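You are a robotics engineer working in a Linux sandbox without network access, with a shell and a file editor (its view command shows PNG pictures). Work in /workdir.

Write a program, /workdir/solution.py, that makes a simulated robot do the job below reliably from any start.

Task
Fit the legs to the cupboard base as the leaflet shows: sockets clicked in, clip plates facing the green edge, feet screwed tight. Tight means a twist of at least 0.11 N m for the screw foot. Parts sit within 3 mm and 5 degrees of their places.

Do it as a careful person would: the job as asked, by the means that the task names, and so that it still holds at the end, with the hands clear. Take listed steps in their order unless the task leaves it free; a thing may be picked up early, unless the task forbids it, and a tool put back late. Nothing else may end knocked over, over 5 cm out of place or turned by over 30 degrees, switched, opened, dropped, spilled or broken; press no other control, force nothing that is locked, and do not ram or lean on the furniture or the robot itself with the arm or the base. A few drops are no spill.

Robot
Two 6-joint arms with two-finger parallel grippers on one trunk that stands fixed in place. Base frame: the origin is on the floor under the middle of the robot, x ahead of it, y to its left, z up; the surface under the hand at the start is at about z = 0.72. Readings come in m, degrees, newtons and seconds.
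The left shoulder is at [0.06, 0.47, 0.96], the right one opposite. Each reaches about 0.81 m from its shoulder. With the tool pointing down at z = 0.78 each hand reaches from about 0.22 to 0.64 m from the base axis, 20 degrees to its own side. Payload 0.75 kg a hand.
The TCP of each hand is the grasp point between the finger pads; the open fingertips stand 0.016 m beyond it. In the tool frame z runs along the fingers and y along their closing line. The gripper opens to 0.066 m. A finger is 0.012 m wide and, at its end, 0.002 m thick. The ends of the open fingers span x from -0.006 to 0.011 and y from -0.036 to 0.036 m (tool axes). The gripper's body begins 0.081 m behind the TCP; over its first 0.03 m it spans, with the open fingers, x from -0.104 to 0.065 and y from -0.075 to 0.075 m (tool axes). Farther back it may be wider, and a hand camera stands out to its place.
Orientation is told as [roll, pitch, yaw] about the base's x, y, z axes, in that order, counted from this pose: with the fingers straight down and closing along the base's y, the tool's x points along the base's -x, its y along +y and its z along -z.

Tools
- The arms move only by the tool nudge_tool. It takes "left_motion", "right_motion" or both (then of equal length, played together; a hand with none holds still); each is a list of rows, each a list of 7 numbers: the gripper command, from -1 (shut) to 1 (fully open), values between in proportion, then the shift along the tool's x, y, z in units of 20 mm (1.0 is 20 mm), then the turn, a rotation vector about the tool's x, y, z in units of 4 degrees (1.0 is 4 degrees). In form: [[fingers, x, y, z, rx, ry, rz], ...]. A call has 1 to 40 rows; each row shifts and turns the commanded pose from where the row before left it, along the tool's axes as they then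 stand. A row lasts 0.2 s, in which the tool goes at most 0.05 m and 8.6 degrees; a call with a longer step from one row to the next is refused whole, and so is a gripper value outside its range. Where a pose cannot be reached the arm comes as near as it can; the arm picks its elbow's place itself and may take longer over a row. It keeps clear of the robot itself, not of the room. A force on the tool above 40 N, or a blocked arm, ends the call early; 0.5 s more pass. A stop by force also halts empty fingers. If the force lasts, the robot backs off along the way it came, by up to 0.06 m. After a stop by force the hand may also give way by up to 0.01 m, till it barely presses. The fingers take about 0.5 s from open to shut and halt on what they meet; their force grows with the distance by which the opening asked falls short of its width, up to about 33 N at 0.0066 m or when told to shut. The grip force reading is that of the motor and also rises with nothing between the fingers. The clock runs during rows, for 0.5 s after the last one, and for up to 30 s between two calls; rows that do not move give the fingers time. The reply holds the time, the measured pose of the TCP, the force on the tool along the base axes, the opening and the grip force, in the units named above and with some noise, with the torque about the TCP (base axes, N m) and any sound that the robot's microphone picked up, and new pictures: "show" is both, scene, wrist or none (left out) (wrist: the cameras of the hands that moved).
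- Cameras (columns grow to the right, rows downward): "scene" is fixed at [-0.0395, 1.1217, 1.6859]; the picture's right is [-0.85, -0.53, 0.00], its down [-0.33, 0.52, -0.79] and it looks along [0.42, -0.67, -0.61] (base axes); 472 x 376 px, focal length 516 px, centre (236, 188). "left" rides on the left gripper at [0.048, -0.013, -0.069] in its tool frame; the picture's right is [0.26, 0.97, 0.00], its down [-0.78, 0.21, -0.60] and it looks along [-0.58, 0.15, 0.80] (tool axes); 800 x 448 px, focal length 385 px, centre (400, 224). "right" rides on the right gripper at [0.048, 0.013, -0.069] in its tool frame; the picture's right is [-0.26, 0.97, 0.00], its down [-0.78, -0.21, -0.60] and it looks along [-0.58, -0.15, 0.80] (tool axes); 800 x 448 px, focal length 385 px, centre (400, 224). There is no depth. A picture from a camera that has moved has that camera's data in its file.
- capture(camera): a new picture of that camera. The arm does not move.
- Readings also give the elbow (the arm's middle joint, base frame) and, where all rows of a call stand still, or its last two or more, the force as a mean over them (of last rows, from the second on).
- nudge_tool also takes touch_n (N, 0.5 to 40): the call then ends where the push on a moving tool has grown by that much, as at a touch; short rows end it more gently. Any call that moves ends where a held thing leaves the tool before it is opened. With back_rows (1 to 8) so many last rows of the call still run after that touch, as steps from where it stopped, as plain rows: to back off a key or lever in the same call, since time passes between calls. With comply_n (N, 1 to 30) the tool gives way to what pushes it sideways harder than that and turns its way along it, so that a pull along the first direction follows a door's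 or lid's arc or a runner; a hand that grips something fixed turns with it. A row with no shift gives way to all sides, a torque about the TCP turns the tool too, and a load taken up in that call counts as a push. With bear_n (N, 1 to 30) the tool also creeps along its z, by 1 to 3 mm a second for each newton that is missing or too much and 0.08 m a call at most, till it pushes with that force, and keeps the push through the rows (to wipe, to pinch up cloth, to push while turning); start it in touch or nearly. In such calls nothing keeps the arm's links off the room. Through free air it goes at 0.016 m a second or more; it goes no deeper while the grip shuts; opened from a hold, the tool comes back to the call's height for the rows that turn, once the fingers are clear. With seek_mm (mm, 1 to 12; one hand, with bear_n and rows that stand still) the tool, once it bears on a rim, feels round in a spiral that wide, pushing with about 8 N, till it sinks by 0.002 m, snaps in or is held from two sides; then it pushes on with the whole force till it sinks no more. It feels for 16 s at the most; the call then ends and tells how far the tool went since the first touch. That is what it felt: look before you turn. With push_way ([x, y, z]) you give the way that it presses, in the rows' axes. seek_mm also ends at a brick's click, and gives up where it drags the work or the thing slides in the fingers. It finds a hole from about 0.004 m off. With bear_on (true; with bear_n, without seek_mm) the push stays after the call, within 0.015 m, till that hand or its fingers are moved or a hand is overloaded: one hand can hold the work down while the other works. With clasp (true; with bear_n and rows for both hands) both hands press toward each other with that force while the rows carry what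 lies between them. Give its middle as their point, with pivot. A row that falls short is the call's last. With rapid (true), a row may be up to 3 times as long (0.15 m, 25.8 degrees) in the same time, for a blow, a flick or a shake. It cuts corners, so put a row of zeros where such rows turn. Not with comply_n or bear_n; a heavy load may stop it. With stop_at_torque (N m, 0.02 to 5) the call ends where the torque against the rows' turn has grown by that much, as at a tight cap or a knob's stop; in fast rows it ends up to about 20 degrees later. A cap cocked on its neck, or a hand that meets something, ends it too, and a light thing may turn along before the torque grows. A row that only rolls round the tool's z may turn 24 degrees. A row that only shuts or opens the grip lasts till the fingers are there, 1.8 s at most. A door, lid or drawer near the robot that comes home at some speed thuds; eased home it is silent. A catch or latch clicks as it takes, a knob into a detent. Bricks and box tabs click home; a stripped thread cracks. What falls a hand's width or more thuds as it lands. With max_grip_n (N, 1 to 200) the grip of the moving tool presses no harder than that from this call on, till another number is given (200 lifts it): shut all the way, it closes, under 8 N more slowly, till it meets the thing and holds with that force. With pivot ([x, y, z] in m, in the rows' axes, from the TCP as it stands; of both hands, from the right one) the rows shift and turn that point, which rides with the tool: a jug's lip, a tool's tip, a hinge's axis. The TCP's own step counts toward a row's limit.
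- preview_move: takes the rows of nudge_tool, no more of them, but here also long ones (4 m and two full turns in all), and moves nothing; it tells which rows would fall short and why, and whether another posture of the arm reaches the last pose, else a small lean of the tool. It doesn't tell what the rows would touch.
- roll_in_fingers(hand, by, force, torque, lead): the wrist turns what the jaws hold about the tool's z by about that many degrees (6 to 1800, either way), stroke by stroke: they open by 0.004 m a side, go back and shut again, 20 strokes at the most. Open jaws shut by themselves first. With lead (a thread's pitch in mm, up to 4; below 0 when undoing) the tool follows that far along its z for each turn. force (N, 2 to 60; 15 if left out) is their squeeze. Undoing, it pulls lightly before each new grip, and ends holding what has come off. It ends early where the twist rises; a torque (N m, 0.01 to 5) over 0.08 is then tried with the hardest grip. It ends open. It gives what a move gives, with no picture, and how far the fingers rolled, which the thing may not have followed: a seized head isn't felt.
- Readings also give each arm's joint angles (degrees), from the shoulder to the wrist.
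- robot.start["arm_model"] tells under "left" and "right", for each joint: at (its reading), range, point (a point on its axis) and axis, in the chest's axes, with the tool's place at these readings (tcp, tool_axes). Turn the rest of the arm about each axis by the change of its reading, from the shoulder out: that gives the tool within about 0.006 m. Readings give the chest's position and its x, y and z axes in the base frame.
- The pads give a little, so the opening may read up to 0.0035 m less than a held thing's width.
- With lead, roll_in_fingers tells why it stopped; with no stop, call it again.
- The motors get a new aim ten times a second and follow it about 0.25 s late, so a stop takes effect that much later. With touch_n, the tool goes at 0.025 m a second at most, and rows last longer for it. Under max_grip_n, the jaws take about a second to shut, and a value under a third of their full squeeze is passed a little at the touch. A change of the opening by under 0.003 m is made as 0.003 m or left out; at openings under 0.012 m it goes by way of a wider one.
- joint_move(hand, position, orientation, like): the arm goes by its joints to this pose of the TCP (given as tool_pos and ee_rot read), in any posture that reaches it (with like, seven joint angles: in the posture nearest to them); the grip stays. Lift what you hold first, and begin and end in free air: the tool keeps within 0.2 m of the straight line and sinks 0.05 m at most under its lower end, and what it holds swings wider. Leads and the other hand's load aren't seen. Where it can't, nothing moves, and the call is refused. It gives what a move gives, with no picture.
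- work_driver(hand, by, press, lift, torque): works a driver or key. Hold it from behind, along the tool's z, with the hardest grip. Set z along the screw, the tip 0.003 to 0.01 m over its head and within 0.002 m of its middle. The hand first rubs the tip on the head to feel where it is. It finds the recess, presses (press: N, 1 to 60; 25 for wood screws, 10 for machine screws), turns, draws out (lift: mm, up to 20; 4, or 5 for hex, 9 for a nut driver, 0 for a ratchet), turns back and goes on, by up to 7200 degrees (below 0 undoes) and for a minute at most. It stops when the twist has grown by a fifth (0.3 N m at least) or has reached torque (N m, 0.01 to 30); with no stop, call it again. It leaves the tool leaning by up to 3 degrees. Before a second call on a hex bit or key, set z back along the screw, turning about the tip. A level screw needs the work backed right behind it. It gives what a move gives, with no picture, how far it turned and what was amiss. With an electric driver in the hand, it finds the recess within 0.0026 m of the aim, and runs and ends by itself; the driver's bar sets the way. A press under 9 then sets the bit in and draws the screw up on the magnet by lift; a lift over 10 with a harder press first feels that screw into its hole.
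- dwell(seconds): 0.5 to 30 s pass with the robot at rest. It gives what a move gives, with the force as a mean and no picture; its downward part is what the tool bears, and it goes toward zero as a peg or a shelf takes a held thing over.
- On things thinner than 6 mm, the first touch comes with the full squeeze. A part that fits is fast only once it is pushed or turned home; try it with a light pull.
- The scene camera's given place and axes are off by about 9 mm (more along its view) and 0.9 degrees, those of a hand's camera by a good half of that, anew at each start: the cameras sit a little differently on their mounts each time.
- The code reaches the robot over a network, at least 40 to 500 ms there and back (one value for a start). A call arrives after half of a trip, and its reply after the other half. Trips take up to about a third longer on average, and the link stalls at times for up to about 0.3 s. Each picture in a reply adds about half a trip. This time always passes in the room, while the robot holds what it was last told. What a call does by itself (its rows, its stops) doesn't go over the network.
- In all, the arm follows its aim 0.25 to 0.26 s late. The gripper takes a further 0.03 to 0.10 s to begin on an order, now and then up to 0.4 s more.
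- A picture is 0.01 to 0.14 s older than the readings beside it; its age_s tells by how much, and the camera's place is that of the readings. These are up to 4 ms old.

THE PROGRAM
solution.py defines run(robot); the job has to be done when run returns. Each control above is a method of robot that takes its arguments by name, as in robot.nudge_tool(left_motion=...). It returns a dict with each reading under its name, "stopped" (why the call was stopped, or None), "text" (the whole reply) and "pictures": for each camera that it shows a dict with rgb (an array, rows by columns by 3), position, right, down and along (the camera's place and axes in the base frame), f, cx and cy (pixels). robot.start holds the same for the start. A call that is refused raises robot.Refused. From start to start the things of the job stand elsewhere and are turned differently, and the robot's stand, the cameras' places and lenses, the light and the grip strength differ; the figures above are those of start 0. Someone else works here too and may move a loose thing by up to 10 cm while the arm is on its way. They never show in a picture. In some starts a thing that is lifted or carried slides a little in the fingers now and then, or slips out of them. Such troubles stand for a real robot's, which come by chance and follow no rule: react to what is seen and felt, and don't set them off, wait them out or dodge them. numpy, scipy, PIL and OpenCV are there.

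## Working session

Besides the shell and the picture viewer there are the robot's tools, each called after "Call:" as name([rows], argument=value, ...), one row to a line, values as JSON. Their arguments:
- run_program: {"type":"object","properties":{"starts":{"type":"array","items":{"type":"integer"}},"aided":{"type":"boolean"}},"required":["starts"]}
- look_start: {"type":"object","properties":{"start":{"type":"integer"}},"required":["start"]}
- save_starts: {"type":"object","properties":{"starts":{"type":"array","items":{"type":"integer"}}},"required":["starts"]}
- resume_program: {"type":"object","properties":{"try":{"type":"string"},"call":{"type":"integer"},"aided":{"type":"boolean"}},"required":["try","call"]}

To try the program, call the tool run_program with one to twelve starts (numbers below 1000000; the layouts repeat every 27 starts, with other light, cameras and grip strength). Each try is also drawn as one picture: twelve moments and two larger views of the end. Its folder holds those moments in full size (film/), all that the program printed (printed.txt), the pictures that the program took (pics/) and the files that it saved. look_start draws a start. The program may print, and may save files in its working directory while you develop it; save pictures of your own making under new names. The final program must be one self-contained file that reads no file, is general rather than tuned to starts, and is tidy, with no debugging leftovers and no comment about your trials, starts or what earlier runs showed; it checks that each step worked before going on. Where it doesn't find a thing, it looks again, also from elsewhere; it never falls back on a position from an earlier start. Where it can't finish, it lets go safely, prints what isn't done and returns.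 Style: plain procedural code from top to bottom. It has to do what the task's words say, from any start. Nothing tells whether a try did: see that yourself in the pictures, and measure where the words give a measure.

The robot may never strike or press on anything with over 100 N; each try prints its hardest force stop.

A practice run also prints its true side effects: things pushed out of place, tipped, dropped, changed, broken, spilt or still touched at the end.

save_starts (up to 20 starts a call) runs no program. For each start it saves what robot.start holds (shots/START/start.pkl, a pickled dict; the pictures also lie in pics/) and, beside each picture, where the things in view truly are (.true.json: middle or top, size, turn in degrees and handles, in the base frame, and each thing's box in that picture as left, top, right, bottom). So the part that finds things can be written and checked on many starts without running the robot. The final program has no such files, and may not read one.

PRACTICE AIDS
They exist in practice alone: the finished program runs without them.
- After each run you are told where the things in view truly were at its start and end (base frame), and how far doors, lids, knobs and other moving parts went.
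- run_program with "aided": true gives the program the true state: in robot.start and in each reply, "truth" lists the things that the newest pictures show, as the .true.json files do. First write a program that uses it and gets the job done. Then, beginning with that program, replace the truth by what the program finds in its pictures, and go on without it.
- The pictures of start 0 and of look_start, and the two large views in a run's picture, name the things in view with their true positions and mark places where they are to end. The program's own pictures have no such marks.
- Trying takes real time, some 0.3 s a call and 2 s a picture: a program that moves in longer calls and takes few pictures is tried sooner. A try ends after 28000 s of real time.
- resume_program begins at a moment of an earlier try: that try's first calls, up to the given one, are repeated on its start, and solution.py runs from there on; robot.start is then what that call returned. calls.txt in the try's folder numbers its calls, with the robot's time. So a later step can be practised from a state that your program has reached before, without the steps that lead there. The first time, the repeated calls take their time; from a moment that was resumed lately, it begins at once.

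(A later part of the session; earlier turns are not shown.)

View /workdir/runs/027_start108/film.png

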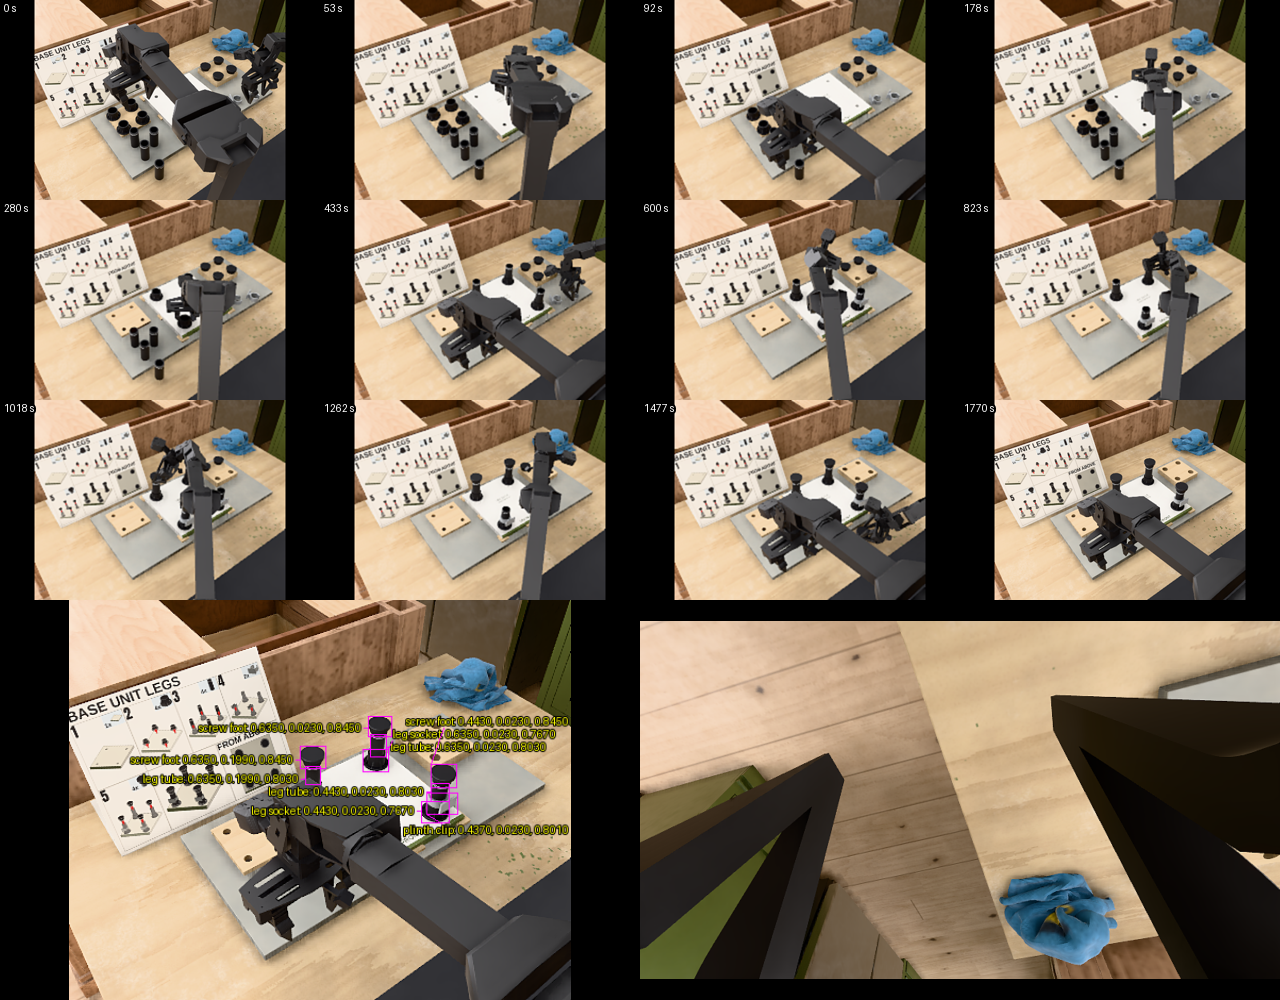

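View /workdir/runs/027_start113/film.png

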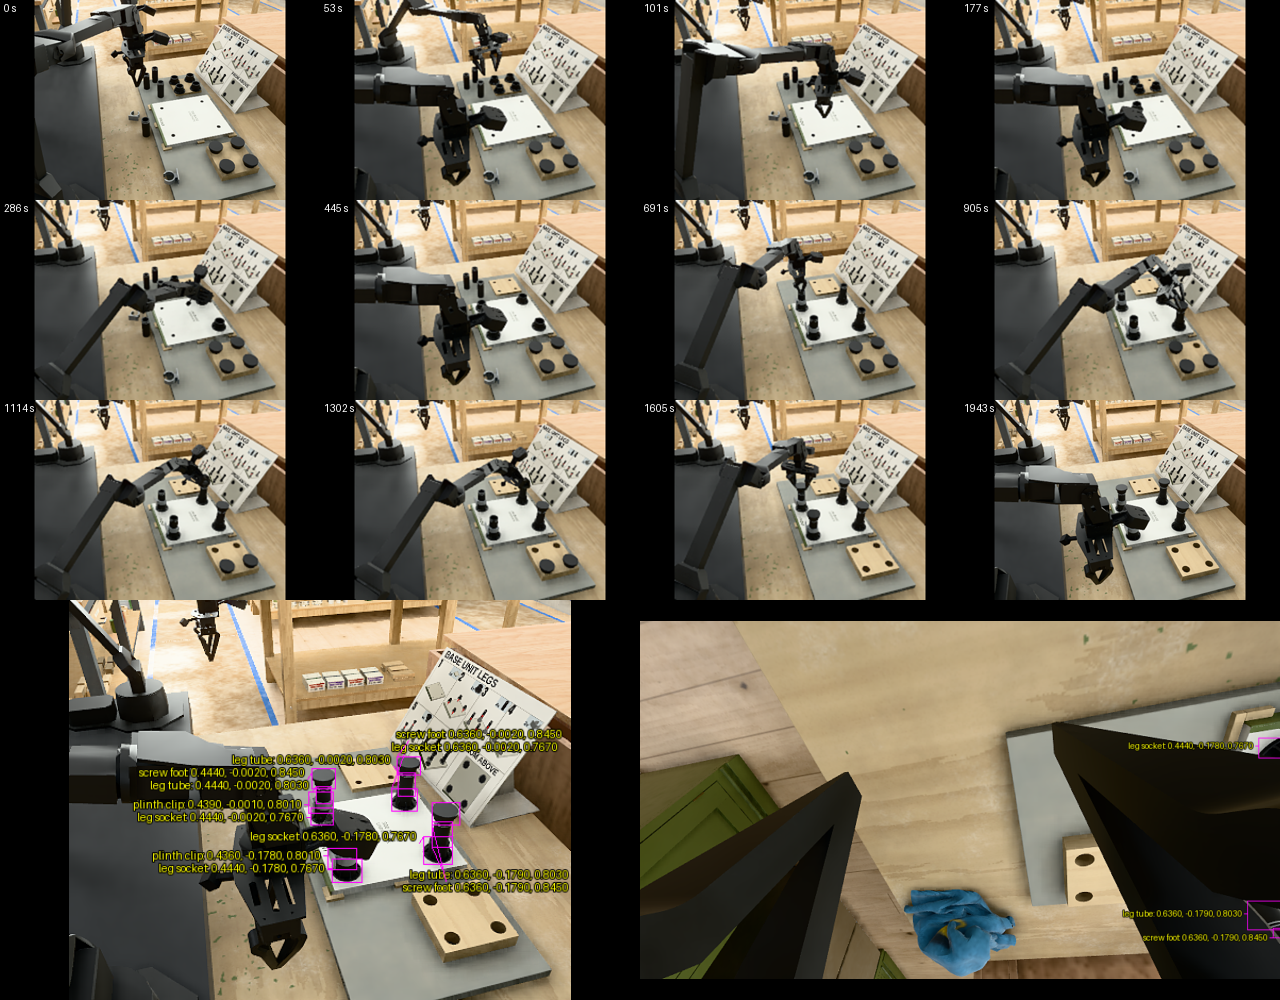

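View /workdir/runs/027_start134/film.png

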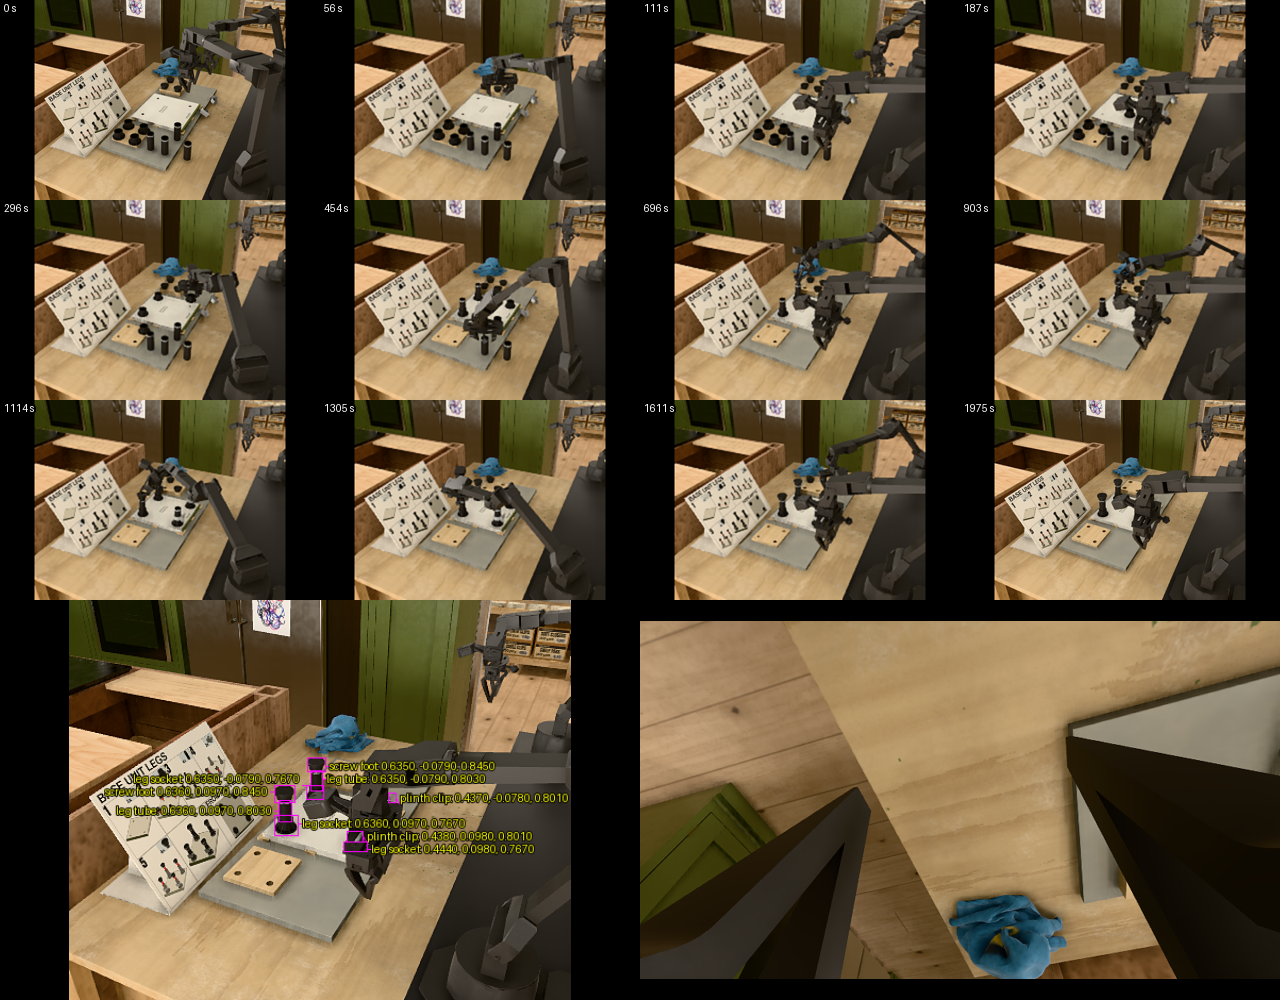

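```bash
cd /workdir; cp solution.py /tmp/final_v2.py; md5sum solution.py; python -c "import ast;ast.parse(open('solution.py').read())"
```

```text
13be5fe8c0c0250c98b2d05b82fb7d82  solution.py
```

Call:
run_program(starts=[218,219,222,223,225,226,227,228,230,232,233,235])

```text
start 218: the program ran to its end; ended at 1668 s after 732 calls; force stops 1, the hardest at 40 N; side effects: none; picture: runs/034_start218/film.png
truly, at the start (base frame, m): leg tube middle [0.327, 0.117, 0.762], turned 94.0 degrees; leg tube middle [0.414, 0.304, 0.78], turned -165.0 degrees; leg tube middle [0.35, 0.019, 0.762], turned 124.0 degrees; leg tube middle [0.496, 0.357, 0.78], turned -62.0 degrees; plinth clip middle [0.345, -0.067, 0.733], turned -125.0 degrees; plinth clip middle [0.381, -0.255, 0.751], turned -143.0 degrees; leg socket middle [0.65, 0.215, 0.761], turned -90.0 degrees; leg socket middle [0.65, 0.3, 0.761], turned -90.0 degrees; leg socket middle [0.565, 0.215, 0.761], turned -90.0 degrees; leg socket middle [0.565, 0.3, 0.761], turned -90.0 degrees; screw foot middle [0.65, -0.195, 0.763], turned -90.0 degrees; screw foot middle [0.65, -0.28, 0.763], turned -90.0 degrees; screw foot middle [0.565, -0.195, 0.763], turned -90.0 degrees; screw foot middle [0.565, -0.28, 0.763], turned -90.0 degrees; cupboard base panel middle [0.54, 0.01, 0.747], turned -90.0 degrees; leg kit board middle [0.54, 0.01, 0.742], turned -90.0 degrees
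truly, at the end (base frame, m): leg tube middle [0.635, -0.078, 0.803], turned 49.0 degrees; leg tube middle [0.443, 0.098, 0.803], turned 78.0 degrees; leg tube middle [0.635, 0.098, 0.803], turned 106.0 degrees; leg tube middle [0.443, -0.078, 0.804], turned -68.0 degrees; plinth clip middle [0.437, 0.098, 0.801], turned -91.0 degrees; plinth clip middle [0.437, -0.078, 0.801], turned -87.0 degrees; leg socket middle [0.635, 0.098, 0.767], turned -80.0 degrees; leg socket middle [0.443, -0.078, 0.767], turned -132.0 degrees; leg socket middle [0.635, -0.078, 0.767], turned -131.0 degrees; leg socket middle [0.443, 0.098, 0.767], turned -120.0 degrees; screw foot middle [0.635, -0.078, 0.845], turned -133.0 degrees; screw foot middle [0.443, 0.098, 0.845], turned -179.0 degrees; screw foot middle [0.443, -0.078, 0.845], turned -72.0 degrees; screw foot middle [0.635, 0.098, 0.845], turned -85.0 degrees
All four legs are fitted.

start 219: the program ran to its end; ended at 1874 s after 751 calls; force stops 2, the hardest at 40 N; side effects: none; picture: runs/034_start219/film.png
truly, at the start (base frame, m): leg tube middle [0.323, 0.249, 0.762], turned 26.0 degrees; leg tube middle [0.485, 0.25, 0.78], turned -90.0 degrees; leg tube middle [0.336, 0.103, 0.762], turned 154.0 degrees; leg tube middle [0.474, 0.301, 0.78], turned 16.0 degrees; plinth clip middle [0.318, -0.208, 0.733], turned 155.0 degrees; plinth clip middle [0.429, -0.219, 0.751], turned -81.0 degrees; leg socket middle [0.65, 0.165, 0.761], turned -90.0 degrees; leg socket middle [0.65, 0.25, 0.761], turned -90.0 degrees; leg socket middle [0.565, 0.165, 0.761], turned -90.0 degrees; leg socket middle [0.565, 0.25, 0.761], turned -90.0 degrees; screw foot middle [0.65, -0.245, 0.763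], turned -90.0 degrees; screw foot middle [0.65, -0.33, 0.763], turned -90.0 degrees; screw foot middle [0.565, -0.245, 0.763], turned -90.0 degrees; screw foot middle [0.565, -0.33, 0.763], turned -90.0 degrees; cupboard base panel middle [0.54, -0.04, 0.747], turned -90.0 degrees; leg kit board middle [0.54, -0.04, 0.742], turned -90.0 degrees
truly, at the end (base frame, m): leg tube middle [0.637, 0.048, 0.803], turned -175.0 degrees; leg tube middle [0.636, -0.128, 0.803], turned 127.0 degrees; leg tube middle [0.444, 0.048, 0.803], turned -22.0 degrees; plinth clip middle [0.439, 0.049, 0.801], turned -90.0 degrees; leg socket middle [0.444, -0.128, 0.767], turned -149.0 degrees; leg socket middle [0.636, -0.128, 0.767], turned -128.0 degrees; leg socket middle [0.637, 0.048, 0.767], turned -166.0 degrees; leg socket middle [0.445, 0.048, 0.767], turned -127.0 degrees; screw foot middle [0.636, -0.128, 0.845], turned -71.0 degrees; screw foot middle [0.444, 0.048, 0.845], turned -60.0 degrees; screw foot middle [0.637, 0.048, 0.845], turned -19.0 degrees
All four legs are fitted.

start 222: the program ran to its end; ended at 1922 s after 738 calls; force stops 1, the hardest at 40 N; side effects: none; picture: runs/034_start222/film.png
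truly, at the start (base frame, m): leg tube middle [0.356, 0.213, 0.762], turned 43.0 degrees; leg tube middle [0.485, 0.34, 0.78], turned 25.0 degrees; leg tube middle [0.319, -0.02, 0.762], turned 41.0 degrees; leg tube middle [0.377, 0.301, 0.78], turned 134.0 degrees; plinth clip middle [0.352, -0.123, 0.733], turned -154.0 degrees; plinth clip middle [0.343, -0.218, 0.733], turned -64.0 degrees; leg socket middle [0.65, 0.215, 0.761], turned -90.0 degrees; leg socket middle [0.65, 0.3, 0.761], turned -90.0 degrees; leg socket middle [0.565, 0.215, 0.761], turned -90.0 degrees; leg socket middle [0.565, 0.3, 0.761], turned -90.0 degrees; screw foot middle [0.65, -0.195, 0.763], turned -90.0 degrees; screw foot middle [0.65, -0.28, 0.763], turned -90.0 degrees; screw foot middle [0.565, -0.195, 0.763], turned -90.0 degrees; screw foot middle [0.565, -0.28, 0.763], turned -90.0 degrees; cupboard base panel middle [0.54, 0.01, 0.747], turned -90.0 degrees; leg kit board middle [0.54, 0.01, 0.742], turned -90.0 degrees
truly, at the end (base frame, m): leg tube middle [0.444, -0.078, 0.803], turned -49.0 degrees; leg tube middle [0.636, 0.098, 0.803], turned 173.0 degrees; leg tube middle [0.636, -0.078, 0.803], turned 13.0 degrees; leg tube middle [0.443, 0.098, 0.804], turned 52.0 degrees; plinth clip middle [0.436, 0.098, 0.801], turned -89.0 degrees; plinth clip middle [0.438, -0.079, 0.801], turned -90.0 degrees; leg socket middle [0.636, 0.098, 0.767], turned -110.0 degrees; leg socket middle [0.444, -0.078, 0.767], turned -140.0 degrees; leg socket middle [0.636, -0.078, 0.767], turned -139.0 degrees; leg socket middle [0.444, 0.098, 0.767], turned -121.0 degrees; screw foot middle [0.636, -0.078, 0.845], turned -157.0 degrees; screw foot middle [0.443, 0.098,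 0.845], turned -113.0 degrees; screw foot middle [0.444, -0.078, 0.845], turned -76.0 degrees; screw foot middle [0.636, 0.098, 0.845], turned -143.0 degrees
All four legs are fitted.

start 223: the program ran to its end; ended at 1615 s after 711 calls; force stops 0; side effects: none; picture: runs/034_start223/film.png
truly, at the start (base frame, m): leg tube middle [0.353, 0.222, 0.762], turned -160.0 degrees; leg tube middle [0.472, 0.378, 0.78], turned 111.0 degrees; leg tube middle [0.351, -0.003, 0.762], turned 158.0 degrees; leg tube middle [0.355, 0.304, 0.762], turned 8.0 degrees; plinth clip middle [0.454, -0.195, 0.751], turned -90.0 degrees; plinth clip middle [0.384, -0.207, 0.751], turned 120.0 degrees; leg socket middle [0.65, 0.215, 0.761], turned -90.0 degrees; leg socket middle [0.65, 0.3, 0.761], turned -90.0 degrees; leg socket middle [0.565, 0.215, 0.761], turned -90.0 degrees; leg socket middle [0.565, 0.3, 0.761], turned -90.0 degrees; screw foot middle [0.65, -0.195, 0.763], turned -90.0 degrees; screw foot middle [0.65, -0.28, 0.763], turned -90.0 degrees; screw foot middle [0.565, -0.195, 0.763], turned -90.0 degrees; screw foot middle [0.565, -0.28, 0.763], turned -90.0 degrees; cupboard base panel middle [0.54, 0.01, 0.747], turned -90.0 degrees; leg kit board middle [0.54, 0.01, 0.742], turned -90.0 degrees
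truly, at the end (base frame, m): leg tube middle [0.443, -0.079, 0.803], turned 113.0 degrees; leg tube middle [0.636, 0.097, 0.803], turned -5.0 degrees; leg tube middle [0.635, -0.078, 0.803], turned -160.0 degrees; leg tube middle [0.443, 0.098, 0.803], turned -9.0 degrees; plinth clip middle [0.437, -0.079, 0.801], turned -91.0 degrees; plinth clip middle [0.436, 0.098, 0.801], turned -89.0 degrees; leg socket middle [0.636, 0.097, 0.767], turned -108.0 degrees; leg socket middle [0.444, -0.078, 0.767], turned -132.0 degrees; leg socket middle [0.444, 0.098, 0.767], turned -111.0 degrees; leg socket middle [0.636, -0.079, 0.767], turned -139.0 degrees; screw foot middle [0.635, -0.078, 0.845], turned -67.0 degrees; screw foot middle [0.443, 0.098, 0.845], turned -33.0 degrees; screw foot middle [0.443, -0.079, 0.845], turned -62.0 degrees; screw foot middle [0.636, 0.097, 0.845], turned -25.0 degrees
All four legs are fitted.

start 225: the program ran to its end; ended at 1668 s after 746 calls; force stops 1, the hardest at 40 N; side effects: none; picture: runs/034_start225/film.png
truly, at the start (base frame, m): leg tube middle [0.325, -0.052, 0.762], turned 79.0 degrees; leg tube middle [0.495, 0.277, 0.78], turned -115.0 degrees; leg tube middle [0.397, 0.158, 0.78], turned -25.0 degrees; leg tube middle [0.34, 0.257, 0.762], turned -158.0 degrees; plinth clip middle [0.414, -0.235, 0.751], turned 82.0 degrees; plinth clip middle [0.429, -0.304, 0.751], turned 94.0 degrees; leg socket middle [0.65, 0.165, 0.761], turned -90.0 degrees; leg socket middle [0.65, 0.25, 0.761], turned -90.0 degrees; leg socket middle [0.565, 0.165, 0.761], turned -90.0 degrees; leg socket middle [0.565, 0.25, 0.761], turned -90.0 degrees; screw foot middle [0.65, -0.245, 0.763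], turned -90.0 degrees; screw foot middle [0.65, -0.33, 0.763], turned -90.0 degrees; screw foot middle [0.565, -0.245, 0.763], turned -90.0 degrees; screw foot middle [0.565, -0.33, 0.763], turned -90.0 degrees; cupboard base panel middle [0.54, -0.04, 0.747], turned -90.0 degrees; leg kit board middle [0.54, -0.04, 0.742], turned -90.0 degrees
truly, at the end (base frame, m): leg tube middle [0.635, -0.128, 0.803], turned 101.0 degrees; leg tube middle [0.636, 0.048, 0.803], turned -26.0 degrees; leg tube middle [0.443, -0.127, 0.803], turned -141.0 degrees; leg tube middle [0.443, 0.049, 0.803], turned -176.0 degrees; plinth clip middle [0.437, -0.127, 0.801], turned -89.0 degrees; plinth clip middle [0.438, 0.049, 0.801], turned -93.0 degrees; leg socket middle [0.636, 0.048, 0.767], turned -86.0 degrees; leg socket middle [0.444, 0.049, 0.767], turned -129.0 degrees; leg socket middle [0.443, -0.127, 0.767], turned 159.0 degrees; leg socket middle [0.635, -0.128, 0.767], turned -111.0 degrees; screw foot middle [0.635, -0.128, 0.845], turned -55.0 degrees; screw foot middle [0.443, 0.049, 0.845], turned -48.0 degrees; screw foot middle [0.636, 0.048, 0.845], turned 145.0 degrees; screw foot middle [0.443, -0.127, 0.845], turned -59.0 degrees
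All four legs are fitted.

start 226: the program ran to its end; ended at 1780 s after 804 calls; force stops 0; side effects: none; picture: runs/034_start226/film.png
truly, at the start (base frame, m): leg tube middle [0.327, -0.035, 0.762], turned -78.0 degrees; leg tube middle [0.485, 0.2, 0.78], turned -90.0 degrees; leg tube middle [0.338, 0.037, 0.762], turned 124.0 degrees; leg tube middle [0.404, 0.207, 0.78], turned -80.0 degrees; plinth clip middle [0.34, -0.143, 0.733], turned -148.0 degrees; plinth clip middle [0.389, -0.365, 0.751], turned -132.0 degrees; leg socket middle [0.65, 0.115, 0.761], turned -90.0 degrees; leg socket middle [0.65, 0.2, 0.761], turned -90.0 degrees; leg socket middle [0.565, 0.115, 0.761], turned -90.0 degrees; leg socket middle [0.565, 0.2, 0.761], turned -90.0 degrees; screw foot middle [0.65, -0.295, 0.763], turned -90.0 degrees; screw foot middle [0.65, -0.38, 0.763], turned -90.0 degrees; screw foot middle [0.565, -0.295, 0.763], turned -90.0 degrees; screw foot middle [0.565, -0.38, 0.763], turned -90.0 degrees; cupboard base panel middle [0.54, -0.09, 0.747], turned -90.0 degrees; leg kit board middle [0.54, -0.09, 0.742], turned -90.0 degrees
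truly, at the end (base frame, m): leg tube middle [0.636, -0.002, 0.803], turned 154.0 degrees; leg tube middle [0.444, -0.177, 0.803], turned -44.0 degrees; leg tube middle [0.636, -0.178, 0.803], turned 73.0 degrees; leg tube middle [0.444, -0.001, 0.803], turned -164.0 degrees; plinth clip middle [0.437, -0.002, 0.801], turned -89.0 degrees; plinth clip middle [0.437, -0.177, 0.801], turned -89.0 degrees; leg socket middle [0.444, -0.178, 0.767], turned -130.0 degrees; leg socket middle [0.636, -0.178, 0.767], turned -135.0 degrees; leg socket middle [0.444, -0.002, 0.767], turned -105.0 degrees; leg socket middle [0.636, -0.002, 0.767], turned -31.0 degrees; screw foot middle [0.636, -0.002, 0.845], turned -137.0 degrees; screw foot middle [0.636, -0.178, 0.845], turned -91.0 degrees; screw foot middle [0.444, -0.177, 0.845], turned -91.0 degrees; screw foot middle [0.444, -0.001, 0.845], turned -131.0 degrees
All four legs are fitted.

start 227: the program ran to its end; ended at 1946 s after 760 calls; force stops 1, the hardest at 40 N; side effects: none; picture: runs/034_start227/film.png
truly, at the start (base frame, m): leg tube middle [0.342, 0.292, 0.762], turned 122.0 degrees; leg tube middle [0.488, 0.344, 0.78], turned -151.0 degrees; leg tube middle [0.334, 0.133, 0.762], turned 125.0 degrees; leg tube middle [0.417, 0.3, 0.78], turned -90.0 degrees; plinth clip middle [0.474, -0.206, 0.751], turned -161.0 degrees; plinth clip middle [0.37, -0.19, 0.751], turned 75.0 degrees; leg socket middle [0.65, 0.215, 0.761], turned -90.0 degrees; leg socket middle [0.65, 0.3, 0.761], turned -90.0 degrees; leg socket middle [0.565, 0.215, 0.761], turned -90.0 degrees; leg socket middle [0.565, 0.3, 0.761], turned -90.0 degrees; screw foot middle [0.65, -0.195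, 0.763], turned -90.0 degrees; screw foot middle [0.65, -0.28, 0.763], turned -90.0 degrees; screw foot middle [0.565, -0.195, 0.763], turned -90.0 degrees; screw foot middle [0.565, -0.28, 0.763], turned -90.0 degrees; cupboard base panel middle [0.54, 0.01, 0.747], turned -90.0 degrees; leg kit board middle [0.54, 0.01, 0.742], turned -90.0 degrees
truly, at the end (base frame, m): leg tube middle [0.443, 0.099, 0.803], turned 111.0 degrees; leg tube middle [0.636, 0.098, 0.803], turned -123.0 degrees; leg tube middle [0.635, -0.077, 0.803], turned -8.0 degrees; leg tube middle [0.443, -0.077, 0.803], turned -177.0 degrees; plinth clip middle [0.438, -0.076, 0.801], turned -91.0 degrees; plinth clip middle [0.437, 0.099, 0.801], turned -89.0 degrees; leg socket middle [0.635, 0.098, 0.767], turned -111.0 degrees; leg socket middle [0.443, -0.078, 0.767], turned -138.0 degrees; leg socket middle [0.635, -0.078, 0.767], turned -129.0 degrees; leg socket middle [0.443, 0.098, 0.767], turned -128.0 degrees; screw foot middle [0.635, -0.077, 0.845], turned -149.0 degrees; screw foot middle [0.443, 0.099, 0.845], turned -22.0 degrees; screw foot middle [0.443, -0.077, 0.845], turned -79.0 degrees; screw foot middle [0.636, 0.098, 0.845], turned -84.0 degrees
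All four legs are fitted.

start 228: the program ran to its end; ended at 1858 s after 767 calls; force stops 0; side effects: none; picture: runs/034_start228/film.png
truly, at the start (base frame, m): leg tube middle [0.338, 0.176, 0.762], turned -91.0 degrees; leg tube middle [0.5, 0.321, 0.78], turned 180.0 degrees; leg tube middle [0.298, -0.062, 0.736], turned -92.0 degrees; leg tube middle [0.417, 0.3, 0.78], turned -90.0 degrees; plinth clip middle [0.343, 0.07, 0.733], turned -84.0 degrees; plinth clip middle [0.404, -0.223, 0.751], turned 129.0 degrees; leg socket middle [0.65, 0.215, 0.761], turned -90.0 degrees; leg socket middle [0.65, 0.3, 0.761], turned -90.0 degrees; leg socket middle [0.565, 0.215, 0.761], turned -90.0 degrees; leg socket middle [0.565, 0.3, 0.761], turned -90.0 degrees; screw foot middle [0.65, -0.195, 0.763], turned -90.0 degrees; screw foot middle [0.65, -0.28, 0.763], turned -90.0 degrees; screw foot middle [0.565, -0.195, 0.763], turned -90.0 degrees; screw foot middle [0.565, -0.28, 0.763], turned -90.0 degrees; cupboard base panel middle [0.54, 0.01, 0.747], turned -90.0 degrees; leg kit board middle [0.54, 0.01, 0.742], turned -90.0 degrees
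truly, at the end (base frame, m): leg tube middle [0.635, -0.077, 0.803], turned 159.0 degrees; leg tube middle [0.635, 0.098, 0.803], turned -140.0 degrees; leg tube middle [0.443, 0.099, 0.803], turned -50.0 degrees; plinth clip middle [0.437, 0.1, 0.801], turned -90.0 degrees; leg socket middle [0.635, 0.099, 0.767], turned -111.0 degrees; leg socket middle [0.443, -0.077, 0.767], turned -113.0 degrees; leg socket middle [0.443, 0.099, 0.767], turned -120.0 degrees; screw foot middle [0.635, -0.077, 0.845], turned -170.0 degrees; screw foot middle [0.443, 0.099, 0.845], turned -138.0 degrees; screw foot middle [0.443, -0.077, 0.845], turned -74.0 degrees; screw foot middle [0.635, 0.098, 0.845], turned -41.0 degrees
All four legs are fitted.

start 230: the program ran to its end; ended at 1739 s after 751 calls; force stops 0; side effects: none; picture: runs/034_start230/film.png
truly, at the start (base frame, m): leg tube middle [0.321, 0.075, 0.762], turned 118.0 degrees; leg tube middle [0.494, 0.349, 0.762], turned 74.0 degrees; leg tube middle [0.358, -0.01, 0.762], turned -13.0 degrees; leg tube middle [0.469, 0.252, 0.78], turned 12.0 degrees; plinth clip middle [0.314, -0.089, 0.733], turned 48.0 degrees; plinth clip middle [0.348, -0.279, 0.733], turned -135.0 degrees; leg socket middle [0.65, 0.165, 0.761], turned -90.0 degrees; leg socket middle [0.65, 0.25, 0.761], turned -90.0 degrees; leg socket middle [0.565, 0.165, 0.761], turned -90.0 degrees; leg socket middle [0.565, 0.25, 0.761], turned -90.0 degrees; screw foot middle [0.65, -0.245, 0.763], turned -90.0 degrees; screw foot middle [0.65, -0.33, 0.763], turned -90.0 degrees; screw foot middle [0.565, -0.245, 0.763], turned -90.0 degrees; screw foot middle [0.565, -0.33, 0.763], turned -90.0 degrees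; cupboard base panel middle [0.54, -0.04, 0.747], turned -90.0 degrees; leg kit board middle [0.54, -0.04, 0.742], turned -90.0 degrees
truly, at the end (base frame, m): leg tube middle [0.635, -0.127, 0.803], turned 95.0 degrees; leg tube middle [0.443, 0.049, 0.803], turned 23.0 degrees; leg tube middle [0.635, 0.048, 0.803], turned -53.0 degrees; plinth clip middle [0.437, 0.049, 0.801], turned -92.0 degrees; leg socket middle [0.635, -0.127, 0.767], turned -140.0 degrees; leg socket middle [0.635, 0.049, 0.767], turned -179.0 degrees; leg socket middle [0.443, 0.049, 0.767], turned -117.0 degrees; screw foot middle [0.635, -0.127, 0.845], turned -78.0 degrees; screw foot middle [0.443, 0.049, 0.845], turned -66.0 degrees; screw foot middle [0.442, -0.128, 0.845], turned -108.0 degrees; screw foot middle [0.635, 0.048, 0.845], turned 102.0 degrees
All four legs are fitted.

start 232: the program ran to its end; ended at 1759 s after 779 calls; force stops 0; side effects: none; picture: runs/034_start232/film.png
truly, at the start (base frame, m): leg tube middle [0.347, 0.185, 0.762], turned 178.0 degrees; leg tube middle [0.499, 0.399, 0.762], turned 29.0 degrees; leg tube middle [0.319, 0.002, 0.762], turned -175.0 degrees; leg tube middle [0.431, 0.303, 0.78], turned 101.0 degrees; plinth clip middle [0.313, -0.1, 0.733], turned 126.0 degrees; leg socket middle [0.65, 0.215, 0.761], turned -90.0 degrees; leg socket middle [0.65, 0.3, 0.761], turned -90.0 degrees; leg socket middle [0.565, 0.215, 0.761], turned -90.0 degrees; leg socket middle [0.565, 0.3, 0.761], turned -90.0 degrees; screw foot middle [0.65, -0.195, 0.763], turned -90.0 degrees; screw foot middle [0.65, -0.28, 0.763], turned -90.0 degrees; screw foot middle [0.565, -0.195, 0.763], turned -90.0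 degrees; screw foot middle [0.565, -0.28, 0.763], turned -90.0 degrees; cupboard base panel middle [0.54, 0.01, 0.747], turned -90.0 degrees; leg kit board middle [0.54, 0.01, 0.742], turned -90.0 degrees
truly, at the end (base frame, m): leg tube middle [0.636, 0.097, 0.803], turned -91.0 degrees; leg tube middle [0.635, -0.078, 0.803], turned 45.0 degrees; plinth clip middle [0.438, 0.099, 0.801], turned -90.0 degrees; leg socket middle [0.636, 0.098, 0.767], turned -129.0 degrees; leg socket middle [0.443, -0.077, 0.767], turned -130.0 degrees; leg socket middle [0.635, -0.078, 0.767], turned -132.0 degrees; leg socket middle [0.444, 0.099, 0.767], turned -119.0 degrees; screw foot middle [0.635, -0.078, 0.845], turned -134.0 degrees; screw foot middle [0.444, 0.099, 0.845], turned -124.0 degrees; screw foot middle [0.444, -0.078, 0.845], turned -55.0 degrees; screw foot middle [0.636, 0.097, 0.845], turned -15.0 degrees
All four legs are fitted.

start 233: the program ran to its end; ended at 1556 s after 488 calls; force stops 0; side effects: none; picture: runs/034_start233/film.png
truly, at the start (base frame, m): leg tube middle [0.453, 0.201, 0.78], turned -100.0 degrees; leg tube middle [0.474, 0.319, 0.78], turned -63.0 degrees; leg tube middle [0.3, -0.077, 0.736], turned -94.0 degrees; leg tube middle [0.342, 0.307, 0.762], turned -163.0 degrees; plinth clip middle [0.338, 0.096, 0.733], turned -131.0 degrees; plinth clip middle [0.334, -0.175, 0.733], turned -165.0 degrees; leg socket middle [0.65, 0.215, 0.761], turned -90.0 degrees; leg socket middle [0.65, 0.3, 0.761], turned -90.0 degrees; leg socket middle [0.565, 0.215, 0.761], turned -90.0 degrees; leg socket middle [0.565, 0.3, 0.761], turned -90.0 degrees; screw foot middle [0.65, -0.195, 0.763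], turned -90.0 degrees; screw foot middle [0.65, -0.28, 0.763], turned -90.0 degrees; screw foot middle [0.565, -0.195, 0.763], turned -90.0 degrees; screw foot middle [0.565, -0.28, 0.763], turned -90.0 degrees; cupboard base panel middle [0.54, 0.01, 0.747], turned -90.0 degrees; leg kit board middle [0.54, 0.01, 0.742], turned -90.0 degrees
truly, at the end (base frame, m): leg tube middle [0.635, -0.078, 0.804], turned -157.0 degrees; leg tube middle [0.636, 0.098, 0.804], turned 6.0 degrees; leg tube middle [0.3, -0.077, 0.736], turned -94.0 degrees; leg tube middle [0.443, -0.077, 0.804], turned -97.0 degrees; plinth clip middle [0.338, 0.096, 0.733], turned -131.0 degrees; plinth clip middle [0.334, -0.175, 0.733], turned -165.0 degrees; leg socket middle [0.635, 0.098, 0.767], turned -92.0 degrees; leg socket middle [0.443, -0.078, 0.767], turned -135.0 degrees; leg socket middle [0.635, -0.078, 0.768], turned -128.0 degrees; leg socket middle [0.443, 0.098, 0.767], turned -122.0 degrees; screw foot middle [0.65, -0.195, 0.763], turned -90.0 degrees; screw foot middle [0.65, -0.28, 0.763], turned -90.0 degrees; screw foot middle [0.565, -0.195, 0.763], turned -90.0 degrees; screw foot middle [0.565, -0.28, 0.763], turned -90.0 degrees
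Not done: tube on the front left leg, clip on the front right leg, clip on the front left leg, foot on the back right leg, foot on the back left leg, foot on the front right leg, foot on the front left leg

start 235: the program ran to its end; ended at 1775 s after 719 calls; force stops 0; side effects: none; picture: runs/034_start235/film.png
truly, at the start (base frame, m): leg tube middle [0.331, 0.131, 0.762], turned -145.0 degrees; leg tube middle [0.499, 0.337, 0.78], turned 109.0 degrees; leg tube middle [0.348, -0.042, 0.762], turned 151.0 degrees; leg tube middle [0.323, 0.302, 0.762], turned 178.0 degrees; plinth clip middle [0.497, -0.227, 0.751], turned -4.0 degrees; plinth clip middle [0.324, -0.167, 0.733], turned 33.0 degrees; leg socket middle [0.65, 0.215, 0.761], turned -90.0 degrees; leg socket middle [0.65, 0.3, 0.761], turned -90.0 degrees; leg socket middle [0.565, 0.215, 0.761], turned -90.0 degrees; leg socket middle [0.565, 0.3, 0.761], turned -90.0 degrees; screw foot middle [0.65, -0.195, 0.763], turned -90.0 degrees; screw foot middle [0.65, -0.28, 0.763], turned -90.0 degrees; screw foot middle [0.565, -0.195, 0.763], turned -90.0 degrees; screw foot middle [0.565, -0.28, 0.763], turned -90.0 degrees; cupboard base panel middle [0.54, 0.01, 0.747], turned -90.0 degrees; leg kit board middle [0.54, 0.01, 0.742], turned -90.0 degrees
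truly, at the end (base frame, m): leg tube middle [0.636, -0.078, 0.803], turned 174.0 degrees; leg tube middle [0.444, -0.079, 0.803], turned 46.0 degrees; leg tube middle [0.636, 0.098, 0.803], turned 78.0 degrees; leg tube middle [0.443, 0.098, 0.803], turned 97.0 degrees; plinth clip middle [0.438, 0.098, 0.801], turned -90.0 degrees; plinth clip middle [0.438, -0.079, 0.801], turned -91.0 degrees; leg socket middle [0.636, 0.098, 0.767], turned -112.0 degrees; leg socket middle [0.444, -0.078, 0.767], turned -139.0 degrees; leg socket middle [0.636, -0.078, 0.767], turned -131.0 degrees; leg socket middle [0.444, 0.098, 0.767], turned -121.0 degrees; screw foot middle [0.636, -0.078, 0.845], turned -89.0 degrees; screw foot middle [0.443, 0.098, 0.845], turned -150.0 degrees; screw foot middle [0.444, -0.079, 0.845], turned -71.0 degrees; screw foot middle [0.636, 0.098, 0.845], turned -105.0 degrees
All four legs are fitted.
```

```bash
cd /workdir; ls runs/034_start233/pics | grep png | tr '\n' ' ' | sed 's/.png//g' | cut -c1-3000; echo; awk 'NR>285' runs/034_start233/calls.txt | awk '{printf "%s:%d%s ", $1,$2,($4=="joint_move"?"J":"")}'; cat runs/034_start233/pics/005_right.json 2>/dev/null | head -c 600
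```

```text
000_left 000_right 000_scene 002_right 004_right 005_right 007_right 008_right 010_right 011_right 013_right 016_left 017_left 019_left 020_left 022_left 023_left 025_left 026_left 028_left 030_left 031_left 033_left 034_left 036_left 037_left 040_right 042_right 043_right 045_right 046_right 048_right 049_right 054_left 063_left 069_left 073_right 081_right 089_right 095_right 100_right 106_right 115_right 119_left 128_left 139_left 141_left 149_left 164_left 167_left 175_left 186_left 189_left 195_left 201_left 204_right 212_right 223_right 226_left 235_left 245_left 248_left 254_left 267_left 269_left 274_left 276_left 277_left 280_right 285_right 286_right 287_right 289_left 290_left 291_left 294_right 295_right 296_right 299_left 304_left 305_left 306_left 309_right 314_right 315_right 316_right 318_left 319_left 320_left 323_right 324_right 325_right 328_left 332_left 334_left 335_left 338_right 343_right 344_right 346_right 348_left 349_left 350_left 352_right 353_right 354_right 358_left 362_left 363_left 364_left 367_right 372_right 373_right 374_right 376_left 377_left 378_left 380_right 381_right 383_right 386_left 390_left 391_left 392_left 395_right 400_right 401_right 402_right 404_left 405_left 406_left 408_right 409_right 410_right 414_left 418_left 419_left 420_left 423_right 427_right 428_right 430_right 432_left 433_left 434_left 436_right 437_right 438_right 441_left 446_left 447_left 448_left 451_right 455_right 456_right 457_right 459_left 460_left 462_left 464_right 465_right 466_right 469_left 473_left 474_left 475_left 479_right 483_right 484_right 485_right 487_left 488_left 489_left 491_right 492_right 493_right 497_left 501_left 502_left 503_left 506_right 510_right 511_right 512_right 514_left 515_left 516_left 519_right 520_right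 521_right 524_left 528_left 529_left 530_left 533_right 537_right 539_right 540_right 542_left 543_left 544_left 546_right 547_right 548_right 

286:753 287:757 288:761J 289:767 290:775 291:777 292:778 293:779 294:780 295:783 296:788 297:792 298:796 299:802 300:805 301:809 302:815 303:820 304:823 305:827 306:834J 307:838 308:846 309:848 310:849 311:850 312:853 313:858 314:862 315:866J 316:872 317:879 318:881 319:882 320:883 321:886 322:891 323:895 324:899 325:905 326:908 327:912 328:918 329:923 330:926 331:930 332:936J 333:941 334:948 335:950 336:952 337:953 338:956 339:960 340:964 341:968J 342:974 343:982 344:984 345:985 346:986 347:989 348:994 349:997 350:1002 351:1007 352:1011 353:1014 354:1021 355:1026 356:1029 357:1033 358:1039J 359:1044 360:1052 361:1053 362:1055 363:1056 364:1059 365:1064 366:1068 367:1072J 368:1078 369:1085 370:1087 371:1088 372:1089 373:1092 374:1097 375:1101 376:1105 377:1111 378:1114 379:1118 380:1124 381:1129 382:1132 383:1136 384:1143J 385:1147 386:1155 387:1157 388:1158 389:1159 390:1162 391:1167 392:1170 393:1175J 394:1180 395:1188 396:1190 397:1191 398:1192 399:1195 400:1200 401:1204 402:1208 403:1214 404:1217 405:1221 406:1227 407:1232 408:1235 409:1239 410:1245J 411:1250 412:1258 413:1259 414:1261 415:1262 416:1265 417:1269 418:1273 419:1277J 420:1283 421:1291 422:1293 423:1294 424:1295 425:1298 426:1303 427:1307 428:1311 429:1316 430:1320 431:1323 432:1330 433:1334 434:1338 435:1341 436:1348J 437:1353 438:1361 439:1362 440:1364 441:1365 442:1368 443:1373 444:1376 445:1380J 446:1387 447:1394 448:1396 449:1397 450:1398 451:1401 452:1406 453:1409 454:1414 455:1419 456:1423 457:1426 458:1433 459:1437 460:1441 461:1444 462:1451J 463:1456 464:1463 465:1465 466:1467 467:1468 468:1471 469:1475 470:1479 471:1483J 472:1489 473:1497 474:1498 475:1499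 476:1501 477:1503 478:1508 479:1512 480:1517 481:1522 482:1525 483:1529 484:1535 485:1540 486:1543 487:1547 488:1555 {"position": [0.3066, 0.0229, 0.9867], "right": [0.0755, 0.9906, 0.1148], "down": [0.544, -0.1374, 0.8278], "along": [0.8357, -0.0, -0.5493], "f": 384.7, "cx": 400.0, "cy": 224.0, "age_s": 0.056}
```

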